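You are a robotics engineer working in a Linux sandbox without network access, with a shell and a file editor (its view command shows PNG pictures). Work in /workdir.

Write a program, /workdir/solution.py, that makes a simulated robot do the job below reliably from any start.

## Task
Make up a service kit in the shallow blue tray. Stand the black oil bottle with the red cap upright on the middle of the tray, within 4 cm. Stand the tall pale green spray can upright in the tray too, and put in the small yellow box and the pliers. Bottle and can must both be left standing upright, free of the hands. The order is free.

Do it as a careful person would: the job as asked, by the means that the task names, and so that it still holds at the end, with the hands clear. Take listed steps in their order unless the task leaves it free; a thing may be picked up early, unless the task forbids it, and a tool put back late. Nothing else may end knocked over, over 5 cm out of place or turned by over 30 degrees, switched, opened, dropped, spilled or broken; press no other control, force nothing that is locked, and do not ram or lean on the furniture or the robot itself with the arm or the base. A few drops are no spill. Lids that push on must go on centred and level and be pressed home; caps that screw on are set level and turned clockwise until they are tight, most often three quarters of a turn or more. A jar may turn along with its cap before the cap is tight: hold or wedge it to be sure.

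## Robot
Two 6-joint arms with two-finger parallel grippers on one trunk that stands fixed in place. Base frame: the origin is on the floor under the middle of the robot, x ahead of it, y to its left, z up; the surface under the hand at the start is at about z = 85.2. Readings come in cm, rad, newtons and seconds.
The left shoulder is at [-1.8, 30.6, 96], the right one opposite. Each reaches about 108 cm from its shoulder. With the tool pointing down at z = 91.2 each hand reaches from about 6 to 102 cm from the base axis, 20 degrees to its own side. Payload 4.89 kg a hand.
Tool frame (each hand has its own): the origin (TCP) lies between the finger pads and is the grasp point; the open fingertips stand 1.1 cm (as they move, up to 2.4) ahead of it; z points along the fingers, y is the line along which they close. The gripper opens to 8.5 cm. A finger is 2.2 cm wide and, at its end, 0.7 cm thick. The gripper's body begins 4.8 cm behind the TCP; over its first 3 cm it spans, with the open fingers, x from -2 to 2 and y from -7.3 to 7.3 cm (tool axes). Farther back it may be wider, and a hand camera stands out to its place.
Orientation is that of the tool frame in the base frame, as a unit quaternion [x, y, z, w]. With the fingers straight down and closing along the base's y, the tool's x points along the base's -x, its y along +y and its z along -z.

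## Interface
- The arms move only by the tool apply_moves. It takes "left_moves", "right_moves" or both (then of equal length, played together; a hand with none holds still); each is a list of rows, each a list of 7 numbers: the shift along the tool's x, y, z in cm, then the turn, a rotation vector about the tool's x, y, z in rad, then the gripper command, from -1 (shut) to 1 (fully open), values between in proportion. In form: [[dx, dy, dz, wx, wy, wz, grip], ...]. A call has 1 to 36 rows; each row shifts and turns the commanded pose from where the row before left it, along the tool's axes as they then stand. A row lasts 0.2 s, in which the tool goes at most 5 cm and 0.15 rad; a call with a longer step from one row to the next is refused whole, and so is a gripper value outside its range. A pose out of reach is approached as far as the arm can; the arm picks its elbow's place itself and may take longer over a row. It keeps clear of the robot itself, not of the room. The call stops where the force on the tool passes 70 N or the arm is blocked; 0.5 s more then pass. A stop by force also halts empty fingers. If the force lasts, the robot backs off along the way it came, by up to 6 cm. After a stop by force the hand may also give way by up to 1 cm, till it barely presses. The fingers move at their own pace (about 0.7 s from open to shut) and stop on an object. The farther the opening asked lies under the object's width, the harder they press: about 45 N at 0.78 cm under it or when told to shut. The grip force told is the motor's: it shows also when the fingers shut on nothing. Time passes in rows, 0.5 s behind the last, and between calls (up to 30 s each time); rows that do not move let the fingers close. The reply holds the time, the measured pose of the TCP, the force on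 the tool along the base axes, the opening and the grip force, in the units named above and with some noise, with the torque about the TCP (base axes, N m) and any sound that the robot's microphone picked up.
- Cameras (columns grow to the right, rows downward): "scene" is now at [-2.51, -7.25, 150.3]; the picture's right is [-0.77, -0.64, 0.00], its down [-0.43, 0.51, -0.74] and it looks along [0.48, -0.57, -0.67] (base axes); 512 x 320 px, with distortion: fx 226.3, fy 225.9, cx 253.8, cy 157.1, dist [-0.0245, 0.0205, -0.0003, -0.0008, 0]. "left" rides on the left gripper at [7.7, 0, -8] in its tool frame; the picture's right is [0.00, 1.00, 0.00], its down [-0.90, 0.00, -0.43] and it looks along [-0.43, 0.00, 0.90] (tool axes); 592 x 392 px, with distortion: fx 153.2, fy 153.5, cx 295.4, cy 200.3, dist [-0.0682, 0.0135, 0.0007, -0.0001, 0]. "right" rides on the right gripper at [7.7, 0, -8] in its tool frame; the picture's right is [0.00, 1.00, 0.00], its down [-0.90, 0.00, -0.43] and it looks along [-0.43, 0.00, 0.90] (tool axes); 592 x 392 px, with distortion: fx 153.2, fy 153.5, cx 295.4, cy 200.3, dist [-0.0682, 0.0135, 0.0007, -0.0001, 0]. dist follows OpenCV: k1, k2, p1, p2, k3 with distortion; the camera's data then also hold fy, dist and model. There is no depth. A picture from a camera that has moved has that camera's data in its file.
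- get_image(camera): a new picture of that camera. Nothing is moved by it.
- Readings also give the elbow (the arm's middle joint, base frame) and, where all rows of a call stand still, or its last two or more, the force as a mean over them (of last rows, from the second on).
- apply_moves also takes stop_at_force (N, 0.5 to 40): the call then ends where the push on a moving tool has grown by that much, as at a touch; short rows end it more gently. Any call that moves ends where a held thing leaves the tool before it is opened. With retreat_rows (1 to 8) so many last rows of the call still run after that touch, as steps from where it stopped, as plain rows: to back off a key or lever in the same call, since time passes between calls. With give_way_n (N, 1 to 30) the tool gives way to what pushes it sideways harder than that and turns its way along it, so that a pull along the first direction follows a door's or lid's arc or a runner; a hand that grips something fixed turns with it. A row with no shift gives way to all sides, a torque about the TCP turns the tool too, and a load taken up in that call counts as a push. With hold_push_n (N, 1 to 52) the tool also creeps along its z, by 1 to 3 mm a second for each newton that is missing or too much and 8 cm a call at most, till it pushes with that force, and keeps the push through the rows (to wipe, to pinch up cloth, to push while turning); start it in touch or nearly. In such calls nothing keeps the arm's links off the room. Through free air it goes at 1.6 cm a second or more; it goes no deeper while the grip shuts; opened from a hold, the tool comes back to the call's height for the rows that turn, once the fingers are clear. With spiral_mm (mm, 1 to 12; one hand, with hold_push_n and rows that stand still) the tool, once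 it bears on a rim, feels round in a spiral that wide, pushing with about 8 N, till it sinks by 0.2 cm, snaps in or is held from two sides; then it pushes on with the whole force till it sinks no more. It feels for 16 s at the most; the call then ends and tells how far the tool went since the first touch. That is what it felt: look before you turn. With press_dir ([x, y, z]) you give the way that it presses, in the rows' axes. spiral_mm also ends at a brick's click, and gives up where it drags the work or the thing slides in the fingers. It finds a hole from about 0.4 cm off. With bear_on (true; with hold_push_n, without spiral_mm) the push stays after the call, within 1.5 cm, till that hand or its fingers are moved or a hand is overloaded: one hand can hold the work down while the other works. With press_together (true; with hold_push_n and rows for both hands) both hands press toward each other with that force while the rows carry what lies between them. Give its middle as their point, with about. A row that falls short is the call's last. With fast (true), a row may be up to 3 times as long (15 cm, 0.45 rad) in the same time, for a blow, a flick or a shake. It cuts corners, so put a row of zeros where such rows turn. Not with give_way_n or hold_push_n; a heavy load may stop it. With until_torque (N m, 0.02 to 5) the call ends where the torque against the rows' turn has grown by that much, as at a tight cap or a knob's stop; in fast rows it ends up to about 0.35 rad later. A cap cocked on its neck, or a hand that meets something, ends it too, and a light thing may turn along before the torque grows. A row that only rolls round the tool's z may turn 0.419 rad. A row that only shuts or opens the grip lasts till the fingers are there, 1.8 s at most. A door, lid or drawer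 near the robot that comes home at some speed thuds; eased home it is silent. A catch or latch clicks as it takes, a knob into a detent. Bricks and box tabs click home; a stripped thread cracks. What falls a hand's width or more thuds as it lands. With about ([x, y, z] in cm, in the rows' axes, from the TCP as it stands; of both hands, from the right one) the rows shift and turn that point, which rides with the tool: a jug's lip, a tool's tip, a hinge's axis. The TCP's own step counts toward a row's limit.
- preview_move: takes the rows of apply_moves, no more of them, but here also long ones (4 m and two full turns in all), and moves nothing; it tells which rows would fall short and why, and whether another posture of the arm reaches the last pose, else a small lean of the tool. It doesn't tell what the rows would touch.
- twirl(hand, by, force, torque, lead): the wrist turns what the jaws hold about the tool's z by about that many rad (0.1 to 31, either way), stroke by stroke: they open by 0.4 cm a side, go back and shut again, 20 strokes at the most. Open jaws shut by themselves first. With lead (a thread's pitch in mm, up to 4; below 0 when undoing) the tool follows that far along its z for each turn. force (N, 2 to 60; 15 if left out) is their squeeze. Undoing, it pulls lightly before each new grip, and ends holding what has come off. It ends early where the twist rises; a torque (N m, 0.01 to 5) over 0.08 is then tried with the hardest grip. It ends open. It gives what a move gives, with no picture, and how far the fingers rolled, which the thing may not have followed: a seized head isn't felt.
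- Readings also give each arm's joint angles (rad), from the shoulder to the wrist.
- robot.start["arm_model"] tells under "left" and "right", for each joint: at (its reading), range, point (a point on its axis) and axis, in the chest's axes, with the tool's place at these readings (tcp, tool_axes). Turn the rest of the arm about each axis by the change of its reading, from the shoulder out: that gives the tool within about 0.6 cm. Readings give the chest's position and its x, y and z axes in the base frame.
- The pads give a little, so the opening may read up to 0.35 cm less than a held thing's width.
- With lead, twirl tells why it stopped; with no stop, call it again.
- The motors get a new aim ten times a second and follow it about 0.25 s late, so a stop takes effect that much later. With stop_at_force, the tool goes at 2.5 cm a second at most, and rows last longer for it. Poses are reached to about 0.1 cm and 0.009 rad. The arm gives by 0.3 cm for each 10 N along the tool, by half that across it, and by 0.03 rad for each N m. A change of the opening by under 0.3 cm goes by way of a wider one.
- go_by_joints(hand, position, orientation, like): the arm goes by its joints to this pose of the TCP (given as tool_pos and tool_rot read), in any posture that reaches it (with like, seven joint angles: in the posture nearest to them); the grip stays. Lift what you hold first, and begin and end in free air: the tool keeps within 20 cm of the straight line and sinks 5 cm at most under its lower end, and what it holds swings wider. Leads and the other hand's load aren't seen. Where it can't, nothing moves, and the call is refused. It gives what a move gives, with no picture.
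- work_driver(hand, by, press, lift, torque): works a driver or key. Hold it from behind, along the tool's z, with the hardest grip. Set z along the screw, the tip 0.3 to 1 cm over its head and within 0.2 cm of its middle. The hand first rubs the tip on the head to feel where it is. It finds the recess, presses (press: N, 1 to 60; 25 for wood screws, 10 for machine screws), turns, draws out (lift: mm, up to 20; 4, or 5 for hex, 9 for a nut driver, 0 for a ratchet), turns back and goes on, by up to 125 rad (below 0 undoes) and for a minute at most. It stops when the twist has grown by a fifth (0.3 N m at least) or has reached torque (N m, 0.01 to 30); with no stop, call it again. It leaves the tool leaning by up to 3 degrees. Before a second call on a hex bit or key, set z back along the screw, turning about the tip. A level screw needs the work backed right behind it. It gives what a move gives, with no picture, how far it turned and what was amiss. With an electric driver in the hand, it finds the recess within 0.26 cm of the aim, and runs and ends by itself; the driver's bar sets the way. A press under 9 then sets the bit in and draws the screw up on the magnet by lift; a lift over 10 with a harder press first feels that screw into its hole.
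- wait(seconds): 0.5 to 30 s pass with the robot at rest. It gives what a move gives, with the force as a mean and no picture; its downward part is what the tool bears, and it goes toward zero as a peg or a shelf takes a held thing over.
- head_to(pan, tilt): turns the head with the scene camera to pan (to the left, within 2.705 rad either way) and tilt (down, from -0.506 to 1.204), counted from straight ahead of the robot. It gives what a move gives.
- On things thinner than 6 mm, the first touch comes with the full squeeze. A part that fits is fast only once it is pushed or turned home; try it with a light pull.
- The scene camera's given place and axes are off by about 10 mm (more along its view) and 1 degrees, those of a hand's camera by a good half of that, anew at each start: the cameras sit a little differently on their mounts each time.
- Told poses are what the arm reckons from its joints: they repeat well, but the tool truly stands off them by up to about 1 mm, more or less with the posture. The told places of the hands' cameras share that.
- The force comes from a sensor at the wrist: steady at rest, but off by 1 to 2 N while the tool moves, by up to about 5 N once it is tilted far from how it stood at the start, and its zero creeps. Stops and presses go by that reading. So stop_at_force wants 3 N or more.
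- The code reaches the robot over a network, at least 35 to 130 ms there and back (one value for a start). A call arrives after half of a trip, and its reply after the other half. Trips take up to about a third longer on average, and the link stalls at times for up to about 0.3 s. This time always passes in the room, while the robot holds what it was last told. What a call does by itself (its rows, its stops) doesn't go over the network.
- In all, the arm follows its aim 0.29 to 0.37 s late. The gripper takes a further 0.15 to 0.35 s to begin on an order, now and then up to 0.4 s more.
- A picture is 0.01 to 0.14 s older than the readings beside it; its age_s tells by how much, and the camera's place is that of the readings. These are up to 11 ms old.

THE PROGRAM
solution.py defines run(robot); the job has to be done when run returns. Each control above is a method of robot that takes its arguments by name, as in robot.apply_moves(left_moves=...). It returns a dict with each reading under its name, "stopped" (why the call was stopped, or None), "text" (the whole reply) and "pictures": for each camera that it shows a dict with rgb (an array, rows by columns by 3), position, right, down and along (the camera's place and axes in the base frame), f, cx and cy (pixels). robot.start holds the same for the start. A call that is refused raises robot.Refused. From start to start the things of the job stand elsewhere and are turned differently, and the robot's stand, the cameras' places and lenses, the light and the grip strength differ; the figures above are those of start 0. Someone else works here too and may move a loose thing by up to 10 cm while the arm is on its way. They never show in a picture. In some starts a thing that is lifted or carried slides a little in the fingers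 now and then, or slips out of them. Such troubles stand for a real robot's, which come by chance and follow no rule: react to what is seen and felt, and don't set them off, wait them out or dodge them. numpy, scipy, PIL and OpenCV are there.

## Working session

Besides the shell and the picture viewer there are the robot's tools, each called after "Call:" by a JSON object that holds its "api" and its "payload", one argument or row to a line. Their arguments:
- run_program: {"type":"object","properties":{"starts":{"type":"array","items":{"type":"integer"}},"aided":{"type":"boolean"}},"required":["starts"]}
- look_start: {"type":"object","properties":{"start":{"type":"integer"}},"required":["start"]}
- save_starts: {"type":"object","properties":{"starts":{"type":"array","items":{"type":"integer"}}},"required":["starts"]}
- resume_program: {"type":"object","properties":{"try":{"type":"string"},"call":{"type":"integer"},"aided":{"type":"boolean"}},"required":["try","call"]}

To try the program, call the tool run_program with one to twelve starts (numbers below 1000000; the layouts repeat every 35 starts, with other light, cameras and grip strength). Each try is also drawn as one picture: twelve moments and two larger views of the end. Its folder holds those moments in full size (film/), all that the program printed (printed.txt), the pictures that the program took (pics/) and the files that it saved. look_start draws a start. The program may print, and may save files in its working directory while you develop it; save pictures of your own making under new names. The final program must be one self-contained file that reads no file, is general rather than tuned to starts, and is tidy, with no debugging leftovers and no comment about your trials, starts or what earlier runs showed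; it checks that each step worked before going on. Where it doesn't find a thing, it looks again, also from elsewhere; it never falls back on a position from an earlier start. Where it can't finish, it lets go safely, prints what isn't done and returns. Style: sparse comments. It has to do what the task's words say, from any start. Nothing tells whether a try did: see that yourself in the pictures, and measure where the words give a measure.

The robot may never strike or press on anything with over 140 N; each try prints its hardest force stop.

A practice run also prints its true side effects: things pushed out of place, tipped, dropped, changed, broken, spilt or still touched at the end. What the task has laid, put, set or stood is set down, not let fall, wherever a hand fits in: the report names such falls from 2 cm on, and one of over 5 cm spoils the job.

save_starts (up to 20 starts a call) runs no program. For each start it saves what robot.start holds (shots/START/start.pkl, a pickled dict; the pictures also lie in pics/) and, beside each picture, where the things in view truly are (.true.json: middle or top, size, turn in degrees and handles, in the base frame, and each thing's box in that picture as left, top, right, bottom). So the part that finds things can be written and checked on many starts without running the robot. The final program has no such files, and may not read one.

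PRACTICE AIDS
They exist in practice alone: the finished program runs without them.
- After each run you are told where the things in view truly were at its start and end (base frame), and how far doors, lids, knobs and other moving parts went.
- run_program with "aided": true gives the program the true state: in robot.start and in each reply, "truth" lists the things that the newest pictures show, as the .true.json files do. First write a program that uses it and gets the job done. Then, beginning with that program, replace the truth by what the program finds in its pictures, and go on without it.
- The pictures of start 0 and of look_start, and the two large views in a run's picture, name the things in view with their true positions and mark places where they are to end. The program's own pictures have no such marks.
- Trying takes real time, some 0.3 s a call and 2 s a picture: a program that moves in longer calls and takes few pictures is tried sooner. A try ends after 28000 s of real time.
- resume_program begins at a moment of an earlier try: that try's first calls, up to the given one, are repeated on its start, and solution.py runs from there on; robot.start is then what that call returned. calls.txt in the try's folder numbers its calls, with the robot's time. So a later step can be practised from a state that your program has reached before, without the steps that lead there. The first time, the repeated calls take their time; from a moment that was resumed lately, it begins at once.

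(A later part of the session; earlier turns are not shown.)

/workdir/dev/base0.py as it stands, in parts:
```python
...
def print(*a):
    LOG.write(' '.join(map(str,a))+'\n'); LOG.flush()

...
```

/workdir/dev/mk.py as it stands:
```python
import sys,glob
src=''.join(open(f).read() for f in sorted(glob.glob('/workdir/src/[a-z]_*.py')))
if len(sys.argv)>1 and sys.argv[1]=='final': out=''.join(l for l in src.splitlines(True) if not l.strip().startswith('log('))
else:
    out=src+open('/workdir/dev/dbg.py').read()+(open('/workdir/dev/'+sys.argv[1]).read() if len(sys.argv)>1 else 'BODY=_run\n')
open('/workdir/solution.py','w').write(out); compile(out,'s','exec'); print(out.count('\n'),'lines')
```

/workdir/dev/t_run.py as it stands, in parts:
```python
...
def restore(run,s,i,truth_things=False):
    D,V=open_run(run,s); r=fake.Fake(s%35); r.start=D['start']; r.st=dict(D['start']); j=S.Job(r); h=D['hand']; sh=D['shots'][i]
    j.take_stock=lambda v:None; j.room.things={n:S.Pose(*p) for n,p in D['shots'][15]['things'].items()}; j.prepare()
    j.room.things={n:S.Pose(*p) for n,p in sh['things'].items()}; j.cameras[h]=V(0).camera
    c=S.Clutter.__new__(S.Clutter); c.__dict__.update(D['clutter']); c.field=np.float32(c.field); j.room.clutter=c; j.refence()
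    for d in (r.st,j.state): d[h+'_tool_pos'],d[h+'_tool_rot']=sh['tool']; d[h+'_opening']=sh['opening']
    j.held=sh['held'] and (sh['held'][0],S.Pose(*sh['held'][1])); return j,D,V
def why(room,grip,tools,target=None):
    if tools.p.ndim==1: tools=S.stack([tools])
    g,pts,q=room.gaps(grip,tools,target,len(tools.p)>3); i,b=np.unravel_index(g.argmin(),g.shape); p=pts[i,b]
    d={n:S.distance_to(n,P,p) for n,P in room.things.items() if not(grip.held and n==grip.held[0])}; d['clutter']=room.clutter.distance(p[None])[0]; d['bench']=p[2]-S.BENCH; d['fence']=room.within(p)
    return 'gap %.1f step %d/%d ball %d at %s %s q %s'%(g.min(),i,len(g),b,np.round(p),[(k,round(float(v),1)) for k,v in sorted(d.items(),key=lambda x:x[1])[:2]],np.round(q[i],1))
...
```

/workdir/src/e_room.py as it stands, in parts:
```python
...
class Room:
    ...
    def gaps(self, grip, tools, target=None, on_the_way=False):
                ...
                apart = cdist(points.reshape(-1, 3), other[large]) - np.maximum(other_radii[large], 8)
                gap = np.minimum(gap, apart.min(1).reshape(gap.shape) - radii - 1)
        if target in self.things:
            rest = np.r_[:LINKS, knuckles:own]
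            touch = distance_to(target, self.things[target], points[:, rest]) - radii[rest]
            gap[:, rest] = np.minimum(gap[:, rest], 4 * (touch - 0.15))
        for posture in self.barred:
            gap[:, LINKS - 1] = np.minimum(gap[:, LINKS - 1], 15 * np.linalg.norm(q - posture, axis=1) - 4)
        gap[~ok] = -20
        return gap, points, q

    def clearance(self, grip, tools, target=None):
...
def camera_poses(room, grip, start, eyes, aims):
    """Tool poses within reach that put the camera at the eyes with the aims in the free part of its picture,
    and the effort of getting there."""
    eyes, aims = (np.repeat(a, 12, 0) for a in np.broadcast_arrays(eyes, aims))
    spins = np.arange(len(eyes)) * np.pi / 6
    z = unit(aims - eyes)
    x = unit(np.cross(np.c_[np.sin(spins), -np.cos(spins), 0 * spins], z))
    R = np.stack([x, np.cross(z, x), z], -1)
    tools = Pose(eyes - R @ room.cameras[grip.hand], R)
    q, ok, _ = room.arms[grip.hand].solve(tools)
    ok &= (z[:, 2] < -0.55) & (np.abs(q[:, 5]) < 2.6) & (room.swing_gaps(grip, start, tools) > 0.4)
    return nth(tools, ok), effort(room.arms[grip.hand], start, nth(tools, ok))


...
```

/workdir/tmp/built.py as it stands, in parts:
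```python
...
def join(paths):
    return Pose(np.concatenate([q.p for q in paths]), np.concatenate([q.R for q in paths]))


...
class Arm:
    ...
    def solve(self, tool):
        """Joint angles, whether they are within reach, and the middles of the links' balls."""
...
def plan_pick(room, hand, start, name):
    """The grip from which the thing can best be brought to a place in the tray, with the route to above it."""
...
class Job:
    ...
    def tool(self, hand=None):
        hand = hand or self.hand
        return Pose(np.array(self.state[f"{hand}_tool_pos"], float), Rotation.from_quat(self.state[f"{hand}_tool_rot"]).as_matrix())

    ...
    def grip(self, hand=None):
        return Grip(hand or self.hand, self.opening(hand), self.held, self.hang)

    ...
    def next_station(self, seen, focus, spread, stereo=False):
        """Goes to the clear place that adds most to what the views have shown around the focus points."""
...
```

View /workdir/runs/040_start29/film.png

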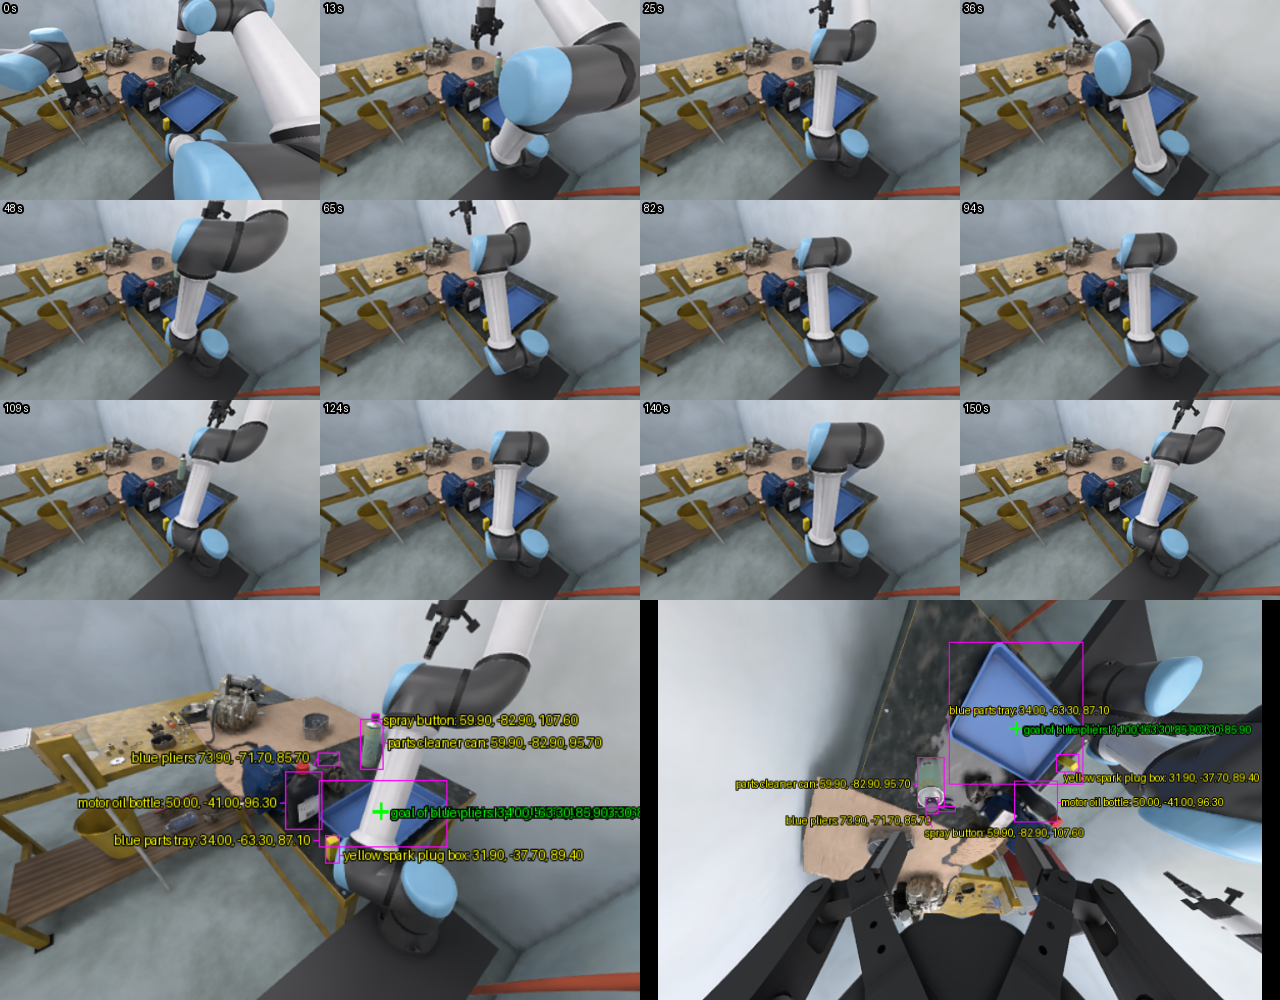

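```bash
cd /workdir && sed -n 70,175p runs/040_start29/log.txt | grep -v '^backers' | cut -c1-220
```

```text
#44 t=71.8 apply r 1  p [69.94, -78.84, 103.62] o 8.51 F [-2.6, 5.2, 2.6] q1 -0.47  
#45 t=74.1 apply r 6 {'stop_at_force': 6} p [70.42, -81.91, 102.16] o 8.51 F [-2.7, 5.0, 2.5] q1 -0.51  
#46 pic 17 right 
refit can 0.86 [0.0, 0.0, 0.0] 0.0
#47 t=76.6 apply r 6 {'stop_at_force': 6} p [71.07, -84.98, 100.76] o 8.51 F [-2.6, 4.9, 2.5] q1 -0.55  
#48 pic 18 right 
refit can 0.78 [0.0, 0.0, 0.0] 0.0
#49 t=78.7 apply r 3  p [71.07, -85.0, 100.79] o 6.44 F [-3.23, 5.07, 3.89] q1 -0.55  
grip can 6.44 38.8
#50 pic 19 right 
#51 t=80.6 apply r 5 {'stop_at_force': 25} p [71.1, -84.98, 101.67] o 6.44 F [-2.4, 5.1, -2.5] q1 -0.55  
#52 pic 20 right 
slide can 0 0.25 0.79 0.79
carry 1.1 [39.49, -75.29, 101.19] 4.8
heights [0.9, 2.2, 2.2, 2.2, 2.2, 2.2, 2.2, 2.2, 2.2, 2.2, 2.2, 3.7, 5.2, 5.2, 5.2, 5.2, 5.2, 5.2, 5.2, 4.2, 4.2, 2.9]
#54 t=81.9 apply r 1  p [71.06, -85.03, 103.07] o 6.44 F [-2.6, 4.8, -2.8] q1 -0.55  
#55 pic 21 right 
slide can 0 0.25 0.79 0.79
#56 t=84.4 apply r 5  p [65.6, -83.26, 102.95] o 6.36 F [-1.2, 5.5, 1.9] q1 -0.57  
INJECT 5.83 2.2
#57 t=86.2 apply r 3  p [65.61, -83.25, 102.94] o 7.25 F [-2.21, 5.21, 2.65] q1 -0.56  
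#58 t=87.9 apply r 5  p [59.9, -81.51, 102.99] o 7.28 F [-2.2, 5.0, 2.7] q1 -0.59  
#59 t=89.6 apply r 3  p [60.01, -81.41, 103.25] o 6.97 F [-1.07, 5.81, 5.57] q1 -0.59  
#60 pic 22 right SLID can [2.3, -2.4, -2.1] tilt 17
trail [0.79, 5.39, -1.65, 0.0]
#61 t=94.2 apply r 17  p [65.24, -83.2, 103.01] o 6.41 F [-4.8, 5.2, 4.7] q1 -0.56  
#62 t=95.5 apply r 29 {'stop_at_force': 4} p [65.32, -83.22, 103.0] o 6.41 F [-3.9, 5.4, 3.3] q1 -0.56 stopped in row 3 (right hand): the force on the tool changed by as much as was asked; the commanded pose now lies on 
#63 t=97.5 apply r 3  p [65.31, -83.22, 103.0] o 8.51 F [-2.95, 5.09, 2.79] q1 -0.56  
#64 t=99.6 apply r 7  p [64.42, -76.97, 105.9] o 8.51 F [-2.3, 4.5, 2.2] q1 -0.47  
TROUBLE the can slid down in the fingers
things {'tray': [34.06, -63.51, 85.2, 1.61, 0.0], 'bottle': [50.17, -40.99, 85.2, 1.57, 0.0], 'box': [31.96, -37.78, 85.2, 1.55, 0.0], 'can': [65.24, -83.2, 85.2, 0.0, 0.0], 'pliers': [74.09, -75.39, 85.2, -1.19, 0.0]}
#66 t=103.7 apply r 16  p [55.85, -68.41, 130.87] o 8.51 F [-0.1, 1.1, 0.9] q1 -0.64  
#67 pic 23 right can [66.0, -85.0, 95.7] 81.0; button [66.0, -85.0, 107.6] 
#69 t=109.4 apply r 23  p [47.0, -85.81, 131.49] o 8.51 F [0.2, -1.5, 0.1] q1 -1.13  
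#70 pic 24 right 
options 0.0 can 0.94 [0.53, -0.73, -0.42]
#72 t=116.0 apply r 19  p [62.6, -79.94, 113.33] o 8.51 F [-3.1, 4.6, 1.0] q1 -0.71  
#73 pic 25 right 
#74 t=118.1 apply r 6  p [62.5, -79.98, 103.65] o 8.51 F [-2.6, 5.0, 1.7] q1 -0.72  
#75 pic 26 right 
refit can 0.86 [0.0, 0.0, 0.0] 0.0
#76 t=119.2 apply r 1  p [62.5, -79.97, 103.66] o 8.51 F [-2.4, 4.8, 1.5] q1 -0.72  
#77 t=121.6 apply r 6 {'stop_at_force': 6} p [64.45, -82.53, 102.19] o 8.51 F [-2.1, 5.1, 1.5] q1 -0.73  
#78 pic 27 right 
refit can 0.87 [0.0, 0.0, 0.0] 0.0
#79 t=124.1 apply r 6 {'stop_at_force': 6} p [66.26, -85.05, 100.68] o 8.51 F [-2.0, 5.1, 1.6] q1 -0.74  
#80 pic 28 right 
refit can 0.84 [0.0, 0.0, 0.0] 0.0
#81 t=126.2 apply r 3  p [66.24, -85.08, 100.72] o 6.47 F [-2.88, 4.96, 1.63] q1 -0.74  
grip can 6.47 38.0
#82 pic 29 right 
#83 t=128.1 apply r 5 {'stop_at_force': 25} p [66.22, -85.07, 101.72] o 6.47 F [-2.5, 4.3, -3.3] q1 -0.74  
#84 pic 30 right 
slide can 0 0.25 0.87 0.87
carry 1.1 [39.55, -75.3, 101.12] 4.8
heights [1.0, 2.2, 2.2, 2.2, 2.2, 2.2, 2.2, 2.2, 2.2, 3.7, 5.2, 5.2, 5.2, 5.2, 5.2, 5.2, 5.2, 4.2, 4.2, 2.9]
#86 t=129.4 apply r 1  p [66.26, -85.14, 102.84] o 6.47 F [-2.4, 4.9, -3.7] q1 -0.74  
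#87 pic 31 right 
slide can 0 0.25 0.89 0.89
#88 t=132.2 apply r 6  p [57.34, -81.71, 103.25] o 6.55 F [-0.9, 5.3, 4.8] q1 -0.73  
#89 pic 32 right SLID can [1.0, -0.8, -2.2] tilt 7
trail [0.66, 2.0, -0.73, 0.0]
#90 t=135.1 apply r 8  p [59.35, -82.53, 103.02] o 6.44 F [-3.0, 5.4, -1.7] q1 -0.72  
#91 t=136.3 apply r 29 {'stop_at_force': 4} p [59.36, -82.55, 103.01] o 6.44 F [-2.8, 5.1, -1.6] q1 -0.72 stopped in row 3 (right hand): the force on the tool changed by as much as was asked; the commanded pose now lies 
#92 t=138.1 apply r 3  p [59.36, -82.55, 103.01] o 8.51 F [-2.68, 5.1, 0.67] q1 -0.72  
#93 t=140.2 apply r 7  p [56.68, -76.77, 105.89] o 8.51 F [-2.5, 4.9, 1.8] q1 -0.65  
TROUBLE the can slid down in the fingers
things {'tray': [34.15, -63.5, 85.2, 1.61, 0.0], 'bottle': [50.17, -40.99, 85.2, 1.57, 0.0], 'box': [31.96, -37.78, 85.2, 1.55, 0.0], 'can': [59.35, -82.53, 85.2, 0.0, 0.0], 'pliers': [74.09, -75.39, 85.2, -1.19, 0.0]}
#95 t=144.6 apply r 17  p [53.09, -67.92, 130.78] o 8.51 F [-0.3, 0.8, 0.7] q1 -0.66  
#96 pic 33 right can [59.9, -82.9, 95.7] 78.0; button [59.9, -82.9, 107.6] 
#98 t=149.6 apply r 19  p [47.0, -88.09, 131.06] o 8.51 F [0.5, -1.3, -0.6] q1 -1.14  
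#99 pic 34 right 
options 5.0 None None None
things {'tray': [34.11, -63.47, 85.2, 1.6, 0.0], 'bottle': [50.17, -40.99, 85.2, 1.57, 0.0], 'box': [31.96, -37.78, 85.2, 1.55, 0.0], 'can': [60.07, -82.97, 85.2, -0.04, 0.0], 'pliers': [74.09, -75.39, 85.2, -1.19, 0.0]}
TROUBLE no place to look from
things {'tray': [34.11, -63.47, 85.2, 1.6, 0.0], 'bottle': [50.17, -40.99, 85.2, 1.57, 0.0], 'box': [31.96, -37.78, 85.2, 1.55, 0.0], 'can': [60.07, -82.97, 85.2, -0.04, 0.0], 'pliers': [74.09, -75.39, 85.2, -1.19, 0.0]}
TROUBLE no place to look from
things {'tray': [34.11, -63.47, 85.2, 1.6, 0.0], 'bottle': [50.17, -40.99, 85.2, 1.57, 0.0], 'box': [31.96, -37.78, 85.2, 1.55, 0.0], 'can': [60.07, -82.97, 85.2, -0.04, 0.0], 'pliers': [74.09, -75.39, 85.2, -1.19, 0.0]}
TROUBLE no place to look from
things {'tray': [34.11, -63.47, 85.2, 1.6, 0.0], 'bottle': [50.17, -40.99, 85.2, 1.57, 0.0], 'box': [31.96, -37.78, 85.2, 1.55, 0.0], 'can': [60.07, -82.97, 85.2, -0.04, 0.0], 'pliers': [74.09, -75.39, 85.2, -1.19, 0.0]}
TROUBLE no place to look from
things {'tray': [34.11, -63.47, 85.2, 1.6, 0.0], 'bottle': [50.17, -40.99, 85.2, 1.57, 0.0], 'box': [31.96, -37.78, 85.2, 1.55, 0.0], 'can': [60.07, -82.97, 85.2, -0.04, 0.0], 'pliers': [74.09, -75.39, 85.2, -1.19, 0.0]}
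TROUBLE no place to look from
things {'tray': [34.11, -63.47, 85.2, 1.6, 0.0], 'bottle': [50.17, -40.99, 85.2, 1.57, 0.0], 'box': [31.96, -37.78, 85.2, 1.55, 0.0], 'can': [60.07, -82.97, 85.2, -0.04, 0.0], 'pliers': [74.09, -75.39, 85.2, -1.19, 0.0]}
TROUBLE no place to look from
things {'tray': [34.11, -63.47, 85.2, 1.6, 0.0], 'bottle': [50.17, -40.99, 85.2, 1.57, 0.0], 'box': [31.96, -37.78, 85.2, 1.55, 0.0], 'can': [60.07, -82.97, 85.2, -0.04, 0.0], 'pliers': [74.09, -75.39, 85.2, -1.19, 0.0]}
TROUBLE no place to look from
things {'tray': [34.11, -63.47, 85.2, 1.6, 0.0], 'bottle': [50.17, -40.99, 85.2, 1.57, 0.0], 'box': [31.96, -37.78, 85.2, 1.55, 0.0], 'can': [60.07, -82.97, 85.2, -0.04, 0.0], 'pliers': [74.09, -75.39, 85.2, -1.19, 0.0]}
TROUBLE no place to look from
things {'tray': [34.11, -63.47, 85.2, 1.6, 0.0], 'bottle': [50.17, -40.99, 85.2, 1.57, 0.0], 'box': [31.96, -37.78, 85.2, 1.55, 0.0], 'can': [60.07, -82.97, 85.2, -0.04, 0.0], 'pliers': [74.09, -75.39, 85.2, -1.19, 0.0]}
TROUBLE no place to look from
things {'tray': [34.11, -63.47, 85.2, 1.6, 0.0], 'bottle': [50.17, -40.99, 85.2, 1.57, 0.0], 'box': [31.96, -37.78, 85.2, 1.55, 0.0], 'can': [60.07, -82.97, 85.2, -0.04, 0.0], 'pliers': [74.09, -75.39, 85.2, -1.19, 0.0]}
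TROUBLE no place to look from
things {'tray': [34.11, -63.47, 85.2, 1.6, 0.0], 'bottle': [50.17, -40.99, 85.2, 1.57, 0.0], 'box': [31.96, -37.78, 85.2, 1.55, 0.0], 'can': [60.07, -82.97, 85.2, -0.04, 0.0], 'pliers': [74.09, -75.39, 85.2, -1.19, 0.0]}
TROUBLE no place to look from
things {'tray': [34.11, -63.47, 85.2, 1.6, 0.0], 'bottle': [50.17, -40.99, 85.2, 1.57, 0.0], 'box': [31.96, -37.78, 85.2, 1.55, 0.0], 'can': [60.07, -82.97, 85.2, -0.04, 0.0], 'pliers': [74.09, -75.39, 85.2, -1.19, 0.0]}
TROUBLE no place to look from
things {'tray': [34.11, -63.47, 85.2, 1.6, 0.0], 'bottle': [50.17, -40.99, 85.2, 1.57, 0.0], 'box': [31.96, -37.78, 85.2, 1.55, 0.0], 'can': [60.07, -82.97, 85.2, -0.04, 0.0], 'pliers': [74.09, -75.39, 85.2, -1.19, 0.0]}
TROUBLE no place to look from
things {'tray': [34.11, -63.47, 85.2, 1.6, 0.0], 'bottle': [50.17, -40.99, 85.2, 1.57, 0.0], 'box': [31.96, -37.78, 85.2, 1.55, 0.0], 'can': [60.07, -82.97, 85.2, -0.04, 0.0], 'pliers': [74.09, -75.39, 85.2, -1.19, 0.0]}
TROUBLE no place to look from
things {'tray': [34.11, -63.47, 85.2, 1.6, 0.0], 'bottle': [50.17, -40.99, 85.2, 1.57, 0.0], 'box': [31.96, -37.78, 85.2, 1.55, 0.0], 'can': [60.07, -82.97, 85.2, -0.04, 0.0], 'pliers': [74.09, -75.39, 85.2, -1.19, 0.0]}
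```

```bash
cd /workdir && cat src/f_plan.py; grep -c REFUSED runs/040_start29/log.txt; cat > dev/e13.py <<'E'
from t_run import *
j,D,V=restore('040',29,34)
room=j.room; t=j.tool(); g=j.grip()
print(why(room,g,t)); print(room.arms[j.hand].solve(t)[:2]); print(np.round(t.R,2))
E
cd dev && python e13.py
```

```text
# ---------------------------------------------------------------- grips and places

ORDER = ("pliers", "box", "can", "bottle")
HOVER = 7.0
ABOVE_ALL = BENCH + 28
OVER_HANDLES = 13.0
WIDTH = {"bottle": 4.0, "can": 6.5, "box": 2.8, "pliers": 2.0}
APPROACH = {"bottle": 7.2, "can": FULL_OPEN, "box": 6.4, "pliers": 4.8}
RELEASE = {"bottle": 6.2, "can": FULL_OPEN, "box": 5.2, "pliers": 3.8}
MIDDLE = {"bottle": (0, 0, 9), "can": (0, 0, 10), "box": (0, 0, 4.25), "pliers": (-3, 0.5, 0.6)}
ALL_ROUND = np.arange(24) * np.pi / 12

# tool: where the hand takes hold or lets go; outcome: the tool's and the thing's poses once that is in its place
Plan = namedtuple("Plan", "tool legs gap merit outcome")


def backed(tools, by):
    return Pose(tools.p - by * tools.R[..., 2], tools.R)


def grips(name, pose):
    """Tool poses that take hold of the thing, and how much each is disliked."""
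    level_yaws = ALL_ROUND[::12] + np.arctan2(pose.R[2, 1], pose.R[2, 0])
    if name == "bottle":
        yaws, most = (ALL_ROUND, 60) if is_upright(pose) else (level_yaws, 120)
        rows = [((0, 0, 21.3), yaw, lean, 0.012 * abs(lean)) for yaw in yaws for lean in range(-most, most + 1, 15)]
    elif name == "can":
        upright = (16.8, 55, 1.5), (15.5, 65, 0.8), (13.0, 72, 0), (13.5, 80, 0.2)
        yaws, holds = (ALL_ROUND, upright) if is_upright(pose) else (level_yaws, [(11.0, lean, 0) for lean in (66, 74, 82, 90)])
        rows = [((0, 0, height), yaw, side * lean, cost + 0.3 * (side < 0)) for yaw in yaws for side in (1, -1) for height, lean, cost in holds]
    elif name == "box" and is_upright(pose):
        rows = [((0, 0, 6.2), yaw, lean, 0.012 * abs(lean)) for yaw in ALL_ROUND[::6] for lean in range(-60, 61, 15)]
    else:
        flat = name == "pliers"
        long_axis = pose.R[:, 0 if flat else 2]
        point = pose.p + pose.R @ ((0.1, 0, 0.6) if flat else MIDDLE[name])
        pose = standing(*point[:2], np.arctan2(long_axis[1], long_axis[0]), max(point[2] - (0.5 if flat else 0.8), BENCH + 0.1))
        rows = [(1.1 * np.sin(np.radians(abs(lean))) * UP - finger_reach(WIDTH[name]) * tool_axes(yaw, np.radians(lean))[:, 2], yaw, lean,
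                 0.06 * abs(lean) + 0.002 * lean ** 2 + 0.8 * (yaw == 0) if flat else 0.012 * abs(lean))
                for yaw in (0, np.pi) for lean in np.arange(-4, 5) * (8 if flat else 11)]
    tools = compose(pose, stack([Pose(np.array(point, float), tool_axes(yaw, np.radians(lean))) for point, yaw, lean, _ in rows]))
    if name == "bottle":
        tools.p[:, 2] = np.maximum(tools.p[:, 2], TRAY_FLOOR + 2.6)
    return tools, np.array([row[3] for row in rows])


def lift(name, pose, tool):
    """The path that takes the gripped thing off the bench, and the thing's pose in the hand after it.
    A fallen bottle is swung up about its foot. Only while it lies low can its weight turn the cap between the fingers."""
    if name != "bottle" or is_upright(pose):
        return line(tool, shifted(tool, UP)), compose(invert(tool), pose)
    tilt, axis, cap = lean_of(pose.R), unit(upright_turn(pose.R[:, 2])), pose.p + pose.R @ CAP
    angles = np.linspace(0, tilt, 16)[:, None]
    edge = pose.p + 2.9 * np.cross(axis, -pose.R[:, 2])
    caps = edge + turn(angles * axis) @ (cap - edge)
    caps += (0.4 * angles / tilt + np.clip(angles - tilt + 0.2, 0, 1) * 5 * max(BENCH + TRAY_HEIGHT + 1 - edge[2], 1)) * UP
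    pivot = np.clip(np.arccos(-tool.R[:, 2] @ pose.R[:, 2]) - 1.1, 0, max(2 * (tilt - 0.9), 0))
    turns = turn((angles - pivot * np.minimum(angles / max(tilt - 0.9, 0.1), 1)) * axis)
    path = Pose(caps + turns @ (tool.p - cap), turns @ tool.R)
    return path, compose(invert(nth(path, -1)), Pose(caps[-1] - CAP, at_rest(name, pose.R)))


def in_tray(name, pose, tray):
    """How far the thing keeps within the tray's walls."""
    x, y, _ = np.moveaxis(apply(compose(invert(tray), pose), BALLS[name][:, :3]), -1, 0)
    return (-outline_distance(x, y, *TRAY_HALF, TRAY_CORNER) - 1.0 - BALLS[name][:, 3]).min(-1)


def off_middle(name, pose, tray):
    return (np.linalg.norm((apply(pose, BALLS[name][:, :3]) - tray.p)[..., :2], axis=-1) - BALLS[name][:, 3]).min(-1)


def is_done(name, things):
    if name not in things or "tray" not in things:
        return False
    pose, tray = things[name], things["tray"]
    if name == "bottle":
        well_placed = np.linalg.norm((pose.p - tray.p)[:2]) < 2.8
    else:
        well_placed = off_middle(name, pose, tray) > 4 or is_done("bottle", things)
    return well_placed and in_tray(name, pose, tray) > -0.8 and (name in ("box", "pliers") or lean_of(pose.R) < 0.1)


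def at_rest(name, R):
    """The nearest orientation in which the thing may be set down."""
    axes = {"box": np.r_[R.T, -R.T], "pliers": np.array([R[:, 2], -R[:, 2]])}.get(name, R.T[2:])
    return turn(upright_turn(axes[np.argmax(axes[:, 2])])) @ R


def in_the_way(room, name, spots):
    """Dislike of spots that things still to come will need: the flat pliers get the end that the bottle comes in by."""
    things, tray = room.things, room.things["tray"]
    to_come = [other for other in ORDER if other != name and other in things and not is_done(other, things)]
    side = np.sign((things["bottle"].p - tray.p) @ tray.R[:, 0]) if "bottle" in to_come else 0
    at_that_end = side * (spots - tray.p) @ tray.R[:, 0] > 0
    if name == "pliers":
        return 1.5 * ~at_that_end * bool({"box", "can"} & set(to_come))
    costs = 1.5 * at_that_end * ("pliers" in to_come)
    for other in {"bottle", "can"} & set(to_come):
        lane = np.linspace(things[other].p, tray.p, 20)
        costs = costs + 0.15 * np.clip(14 - np.linalg.norm(spots[:, None] - lane, axis=-1).min(1), 0, None)
    return costs


def places(room, name, pose):
    """Poses for the thing in the tray, turned about the vertical from pose, and how much each is disliked."""
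    tray, rest = room.things["tray"], at_rest(name, pose.R)
    if name == "bottle":
        spots = apply(tray, np.array([(0, 0, 0), (1.5, 0, 0), (-1.5, 0, 0), (0, 1.5, 0), (0, -1.5, 0)]))
        costs = np.linalg.norm(spots - tray.p, axis=1)
    else:
        spots = apply(tray, np.array([(side * x, y, 0) for side in (1, -1) for x in (9, 10.5, 12, 13.5, 15)
                                      for y in (-7, -5, -2.5, 0, 2.5, 5, 7)]))
        costs = in_the_way(room, name, spots)
    spots, costs = np.repeat(spots, 24, 0), np.repeat(costs, 24)
    across = rest[:, np.argmin(np.abs(rest[2]) + [0, 0.1, 0.2])]
    R = np.tile(turn_z(ALL_ROUND + heading(tray.R) - np.arctan2(across[1], across[0])), (len(spots) // 24, 1, 1)) @ rest
    p = spots - (R @ MIDDLE[name]) * [1, 1, 0]
    p[:, 2] = TRAY_FLOOR - lowest_point(name, Pose(np.zeros(3), rest))
    poses = Pose(p, R)
    keep = in_tray(name, poses, tray) > 0.9
    if name != "bottle":
        aside = off_middle(name, poses, tray)
        keep &= (aside > 7.5) | is_done("bottle", room.things)
        costs = costs + 0.25 * np.clip(10 - aside, 0, None)
    return nth(poses, keep), costs[keep]


def strain(arm, tools):
    """Dislike of postures near the ends of the arm's reach and of its joints' ranges."""
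    q = arm.solve(tools)[0]
    return np.clip(0.3 - np.minimum(q - arm.LOW, arm.HIGH - q), 0, None).sum(-1) * 4


def worth(gaps):
    return np.where(gaps > 0, 2.2 * np.sqrt(np.clip(gaps, 0, 2.5)), 5 * gaps - 1)


def rank_places(room, grip, start):
    """Tool poses that set the held thing down, best first; their gaps and merits."""
    name, in_hand = grip.held
    room, arm = room.having(name, None), room.arms[grip.hand]
    poses, costs = places(room, name, compose(start, in_hand))
    tools = compose(poses, invert(in_hand))
    swing = room.swing_gaps(grip, start, tools)
    keep = arm.solve(tools)[1] & arm.solve(backed(tools, HOVER))[1] & (swing > -0.5)
    tools, costs, swing = nth(tools, keep), costs[keep], swing[keep]
    gaps = np.minimum(room.clearance(Grip(grip.hand, RELEASE[name], grip.held), tools), swing + 1)
    gaps = np.minimum(gaps, room.clearance(Grip(grip.hand, RELEASE[name]), backed(tools, HOVER)))
    merits = worth(gaps) - costs - 0.06 * effort(arm, start, tools) - strain(arm, tools)
    order = np.argsort(-merits)
    return nth(tools, order), gaps[order], merits[order]


def descent(grip, tool):
    """The last stretch to the pose that sets the thing down. Hanging pliers land on their handles and are laid over."""
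    name, in_hand = grip.held
    if name != "pliers":
        return line(shifted(tool, 2.5 * UP), tool)
    share = np.linspace(0, 1, 5)[:, None]
    arc = grip.hang * ((share - 0.55) * (tool.R @ in_hand.R[:, 0]) + (1 - share ** 2 / 3) * UP)
    points = dense(np.r_[[(*arc[0, :2], OVER_HANDLES)], arc, [np.zeros(3)]])[:-3]
    return Pose(tool.p + points, np.tile(tool.R, (len(points), 1, 1)))


def plan_to(room, grip, start, tool, gap=np.inf, merit=0.0):
    """The way by which the held thing is set down with the tool at this pose."""
    room, down = room.having(grip.held[0], None), descent(grip, tool)
    legs, way = room.route(grip, start, nth(down, 0), down.p[0, 2], enough=1.0)
    if not legs:
        return None
    way = min(way, room.clearance(grip, down).min() + 0.5)
    merit += 3 * min(way - 1, 0) - 0.1 * max(legs[1].p[0, 2] - tool.p[2] - 5, 0)
    return Plan(tool, legs, min(gap, way), merit, (tool, compose(tool, grip.held[1])))


def plan_carry(room, grip, start, tries=6):
    tools, gaps, merits = rank_places(room, grip, start)
    best = None
    for i in range(min(tries, len(gaps))):
        if best and best.merit > merits[i] - 0.4:
            break
        plan = plan_to(room, grip, start, nth(tools, i), gaps[i], merits[i])
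        if plan and (not best or plan.merit > best.merit):
            best = plan
    return best


def plan_pick(room, hand, start, name):
    """The grip from which the thing can best be brought to a place in the tray, with the route to above it."""
    arm, pose, empty = room.arms[hand], room.things[name], Grip(hand, APPROACH[name])
    tools, costs = grips(name, pose)
    for R in room.tried[name][1:]:
        costs = costs + np.clip(1.5 - np.linalg.norm(tools.R - R, axis=(1, 2)), 0, None)
    gaps = np.min([room.clearance(empty, backed(tools, by), name) for by in (0, HOVER / 2, HOVER)]
                  + [room.swing_gaps(empty, start, backed(tools, HOVER)) + 0.5], 0)
    merits = worth(gaps) - costs - 0.04 * effort(arm, start, tools) - strain(arm, tools)
    options = []
    for i in np.argsort(-merits):
        if gaps[i] < -1 or (len(options) > 3 and merits[i] + 3.3 < sorted(o[0] for o in options)[-3]) or len(options) > 30:
            break
        path, in_hand = lift(name, pose, nth(tools, i))
        grip, way = Grip(hand, WIDTH[name], (name, in_hand)), room.having(name, None).clearance(Grip(hand, WIDTH[name]), path)[1:].min()
        place_merits = rank_places(room, grip, nth(path, -1))[2] if way > min(gaps[i], 0.3) - 0.3 else []
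        if len(place_merits):
            options.append((merits[i] + place_merits[0], i, grip, nth(path, -1)))
    best = None
    for promise, i, grip, lifted in sorted(options, reverse=True)[:5]:
        if best and best.merit > promise - 0.5:
            break
        tool = nth(tools, i)
        near = np.linalg.norm(start.p - backed(tool, HOVER).p) < 8
        legs, gap = room.high_route(empty, start, backed(tool, HOVER), BENCH if near else ABOVE_ALL)
        carry = gap > -1 and plan_carry(room, grip, lifted, tries=2)
        if carry:
            plan = Plan(tool, legs, min(gaps[i], gap, carry.gap), merits[i] + carry.merit + 5 * min(gap - 0.5, 0), carry.outcome)
            best = plan if not best or plan.merit > best.merit else best
    return best


def plan_order(room, hand, start, names, least_gap, bound=np.inf):
    """The least lack of room with which these things can go in one after the other, the first of them, and its plan."""
    best = min(bound, 5.0 * len(names)), None, None
    for name in names:
        plan = best[0] > 0.2 and plan_pick(room, hand, start, name)
        lack = max(0.2 - plan.gap, 0) if plan and plan.gap > least_gap else np.inf
        if lack < best[0] - 0.2:
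            (tool, pose), others = plan.outcome, [other for other in names if other != name]
            lack += plan_order(room.having(name, pose), hand, backed(tool, HOVER), others, least_gap, best[0] - lack)[0]
        if lack < best[0] - 0.2:
            best = lack, name, plan
    return best


def head_room(room, hand, pliers):
    """The room that the best grip on the pliers' head has, once the other things are out of the way."""
    room = copy.copy(room)
    room.things = {"tray": room.things["tray"]}
    return room.clearance(Grip(hand, APPROACH["pliers"]), grips("pliers", pliers)[0]).max()


def plan_pull(room, hand, start):
    """A grip on one of the pliers' handles. Its outcome: the pull along the bench that frees their head."""
    pose, empty, rest = room.things["pliers"], Grip(hand, APPROACH["pliers"]), room.having("pliers", None)
    handles = [grips("pliers", shifted(pose, pose.R[:, :2] @ sleeve[3])) for sleeve in SLEEVES]
    tools, costs = join([tools for tools, _ in handles]), np.concatenate([costs for _, costs in handles])
    gaps = np.min([rest.clearance(empty, backed(tools, by)) for by in (0, HOVER)], 0)
    pulls = np.concatenate([ring(far, far, far, 0, 12) for far in (3, 6, 9)])
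    gains = np.minimum([head_room(room, hand, shifted(pose, pull)) for pull in pulls], 1.5) - 0.05 * np.linalg.norm(pulls, axis=1)
    for i in np.argsort(costs - worth(gaps))[:4]:
        tool = nth(tools, i)
        grip = Grip(hand, 1.2, ("pliers", compose(invert(tool), pose)))
        merits = gains + [3 * min(rest.path_gap(grip, line(tool, shifted(tool, pull)), 0.5), 0.5) - 1.5 for pull in pulls]
        legs, gap = room.high_route(empty, start, backed(tool, HOVER), ABOVE_ALL)
        if min(gaps[i], gap) > -0.5 and merits.max() > -0.5:
            return Plan(tool, legs, min(gaps[i], gap), merits.max(), pulls[merits.argmax()])
    return None
0
gap -20.0 step 0/1 ball 0 at [ 19. -36.  96.] [('bench', 10.8), ('tray', 11.3)] q [-1.1  0.6  0.2  0.6  1.4 -1.7]
(array([-1.14162906,  0.63641529,  0.20134112,  0.61807964,  1.37576561,
       -1.70953385]), np.False_)
[[-0.84 -0.53  0.09]
 [-0.49  0.83  0.28]
 [-0.22  0.19 -0.96]]
```

```bash
cd /workdir && cat dev/ed.py && python - <<'E'
import sys; sys.path.insert(0,'dev')
p='/workdir/src/e_room.py'; s=open(p).read()
s=s.replace("""        gap[~ok] = -20
        return gap, points, q
""","""        if on_the_way:
            ok |= np.abs(q - q[0]).max(1) < 0.03
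        gap[~ok] = -20
        return gap, points, q
""")
s=s.replace("ok &= (z[:, 2] < -0.55) & (np.abs(q[:, 5]) < 2.6) & (room","ok &= (z[:, 2] < -0.55) & (q[:, 2] > 0.35) & (np.abs(q[:, 5]) < 2.6) & (room")
open(p,'w').write(s)
E
python dev/mk.py; cat >> dev/e13.py <<'E'
import time
t0=time.time(); p=S.plan_pick(room,j.hand,t,'can'); print(p and (p.gap,p.tool.p),time.time()-t0)
try: j.look=lambda *a:None; j.is_refused=lambda l:False; j.move=lambda l:print('move',np.round(S.join(l).p[-1])); j.next_station([],np.array([room.things['can'].p]),10)
except S.Trouble as e: print(e)
E
cd dev && head -20 t_find.py && python e13.py
```

```text
def sub(f,a,b):
    f='/workdir/'+f; s=open(f).read(); assert s.count(a)==1,(f,a,s.count(a)); open(f,'w').write(s.replace(a,b))
def cut(f,a,b,new):
    f='/workdir/'+f; s=open(f).read(); assert s.count(a)==1,(f,a,s.count(a)); i=s.index(a); j=s.index(b,i+1) if b else len(s); open(f,'w').write(s[:i]+new+s[j:])
1821 lines
from lib import *
fix=pickle.load(open('/workdir/tmp/fix.pkl','rb'))
N={'tray':'blue parts tray','bottle':'motor oil bottle','can':'parts cleaner can','box':'yellow spark plug box'}
PER={'tray':180,'bottle':180,'can':1e-3,'box':90,'pliers':360}
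def pliers_pose(t,off=126):
    p=S.standing(*t['centre'][:2],np.radians(t['yaw'])); return S.compose(p,S.Pose(np.array([-.8,3.3,0]),S.turn_z(np.radians(off))))
def true_poses(T):
    P={n:S.standing(*T[k]['centre'][:2],np.radians(T[k]['yaw'])) for n,k in N.items() if k in T}
    if 'blue pliers' in T: P['pliers']=pliers_pose(T['blue pliers'])
    return P
def err(n,r,P):
    if r is None: return '%s NONE'%n
    return '%s %.2f %3.0f° s%.2f%s'%(n,np.linalg.norm((r.pose.p-P[n].p)[:2]),S.wrap(np.degrees(S.heading(r.pose.R)-S.heading(P[n].R)),PER[n]),r.score,'' if r.pose.R[2,2]>.9 else ' LYING')
level=lambda p: S.BENCH+0*p[...,0]
if __name__=='__main__':
  for s in SET:
    D=load(s); cam,V,T,mid=views_of(D,fix[s]); P=true_poses(T); out=[]
    for n in N:
        t=time.time(); r=S.locate(n,V,level,lambda p:np.linalg.norm((p-mid)[:2])<60); out.append(err(n,r,P)+' %.1fs'%(time.time()-t))
    t=time.time(); r=S.locate_pliers(V,level,mid,45); out.append(err('pliers',r,P)+' %.1fs'%(time.time()-t))
gap -20.0 step 0/1 ball 0 at [ 19. -36.  96.] [('bench', 10.8), ('tray', 11.3)] q [-1.1  0.6  0.2  0.6  1.4 -1.7]
(array([-1.14162906,  0.63641529,  0.20134112,  0.61807964,  1.37576561,
       -1.70953385]), np.False_)
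[[-0.84 -0.53  0.09]
 [-0.49  0.83  0.28]
 [-0.22  0.19 -0.96]]
(np.float64(1.0999999999999983), array([ 59.35, -82.53,  98.2 ])) 0.6459009647369385
move [ 47. -91. 132.]
```

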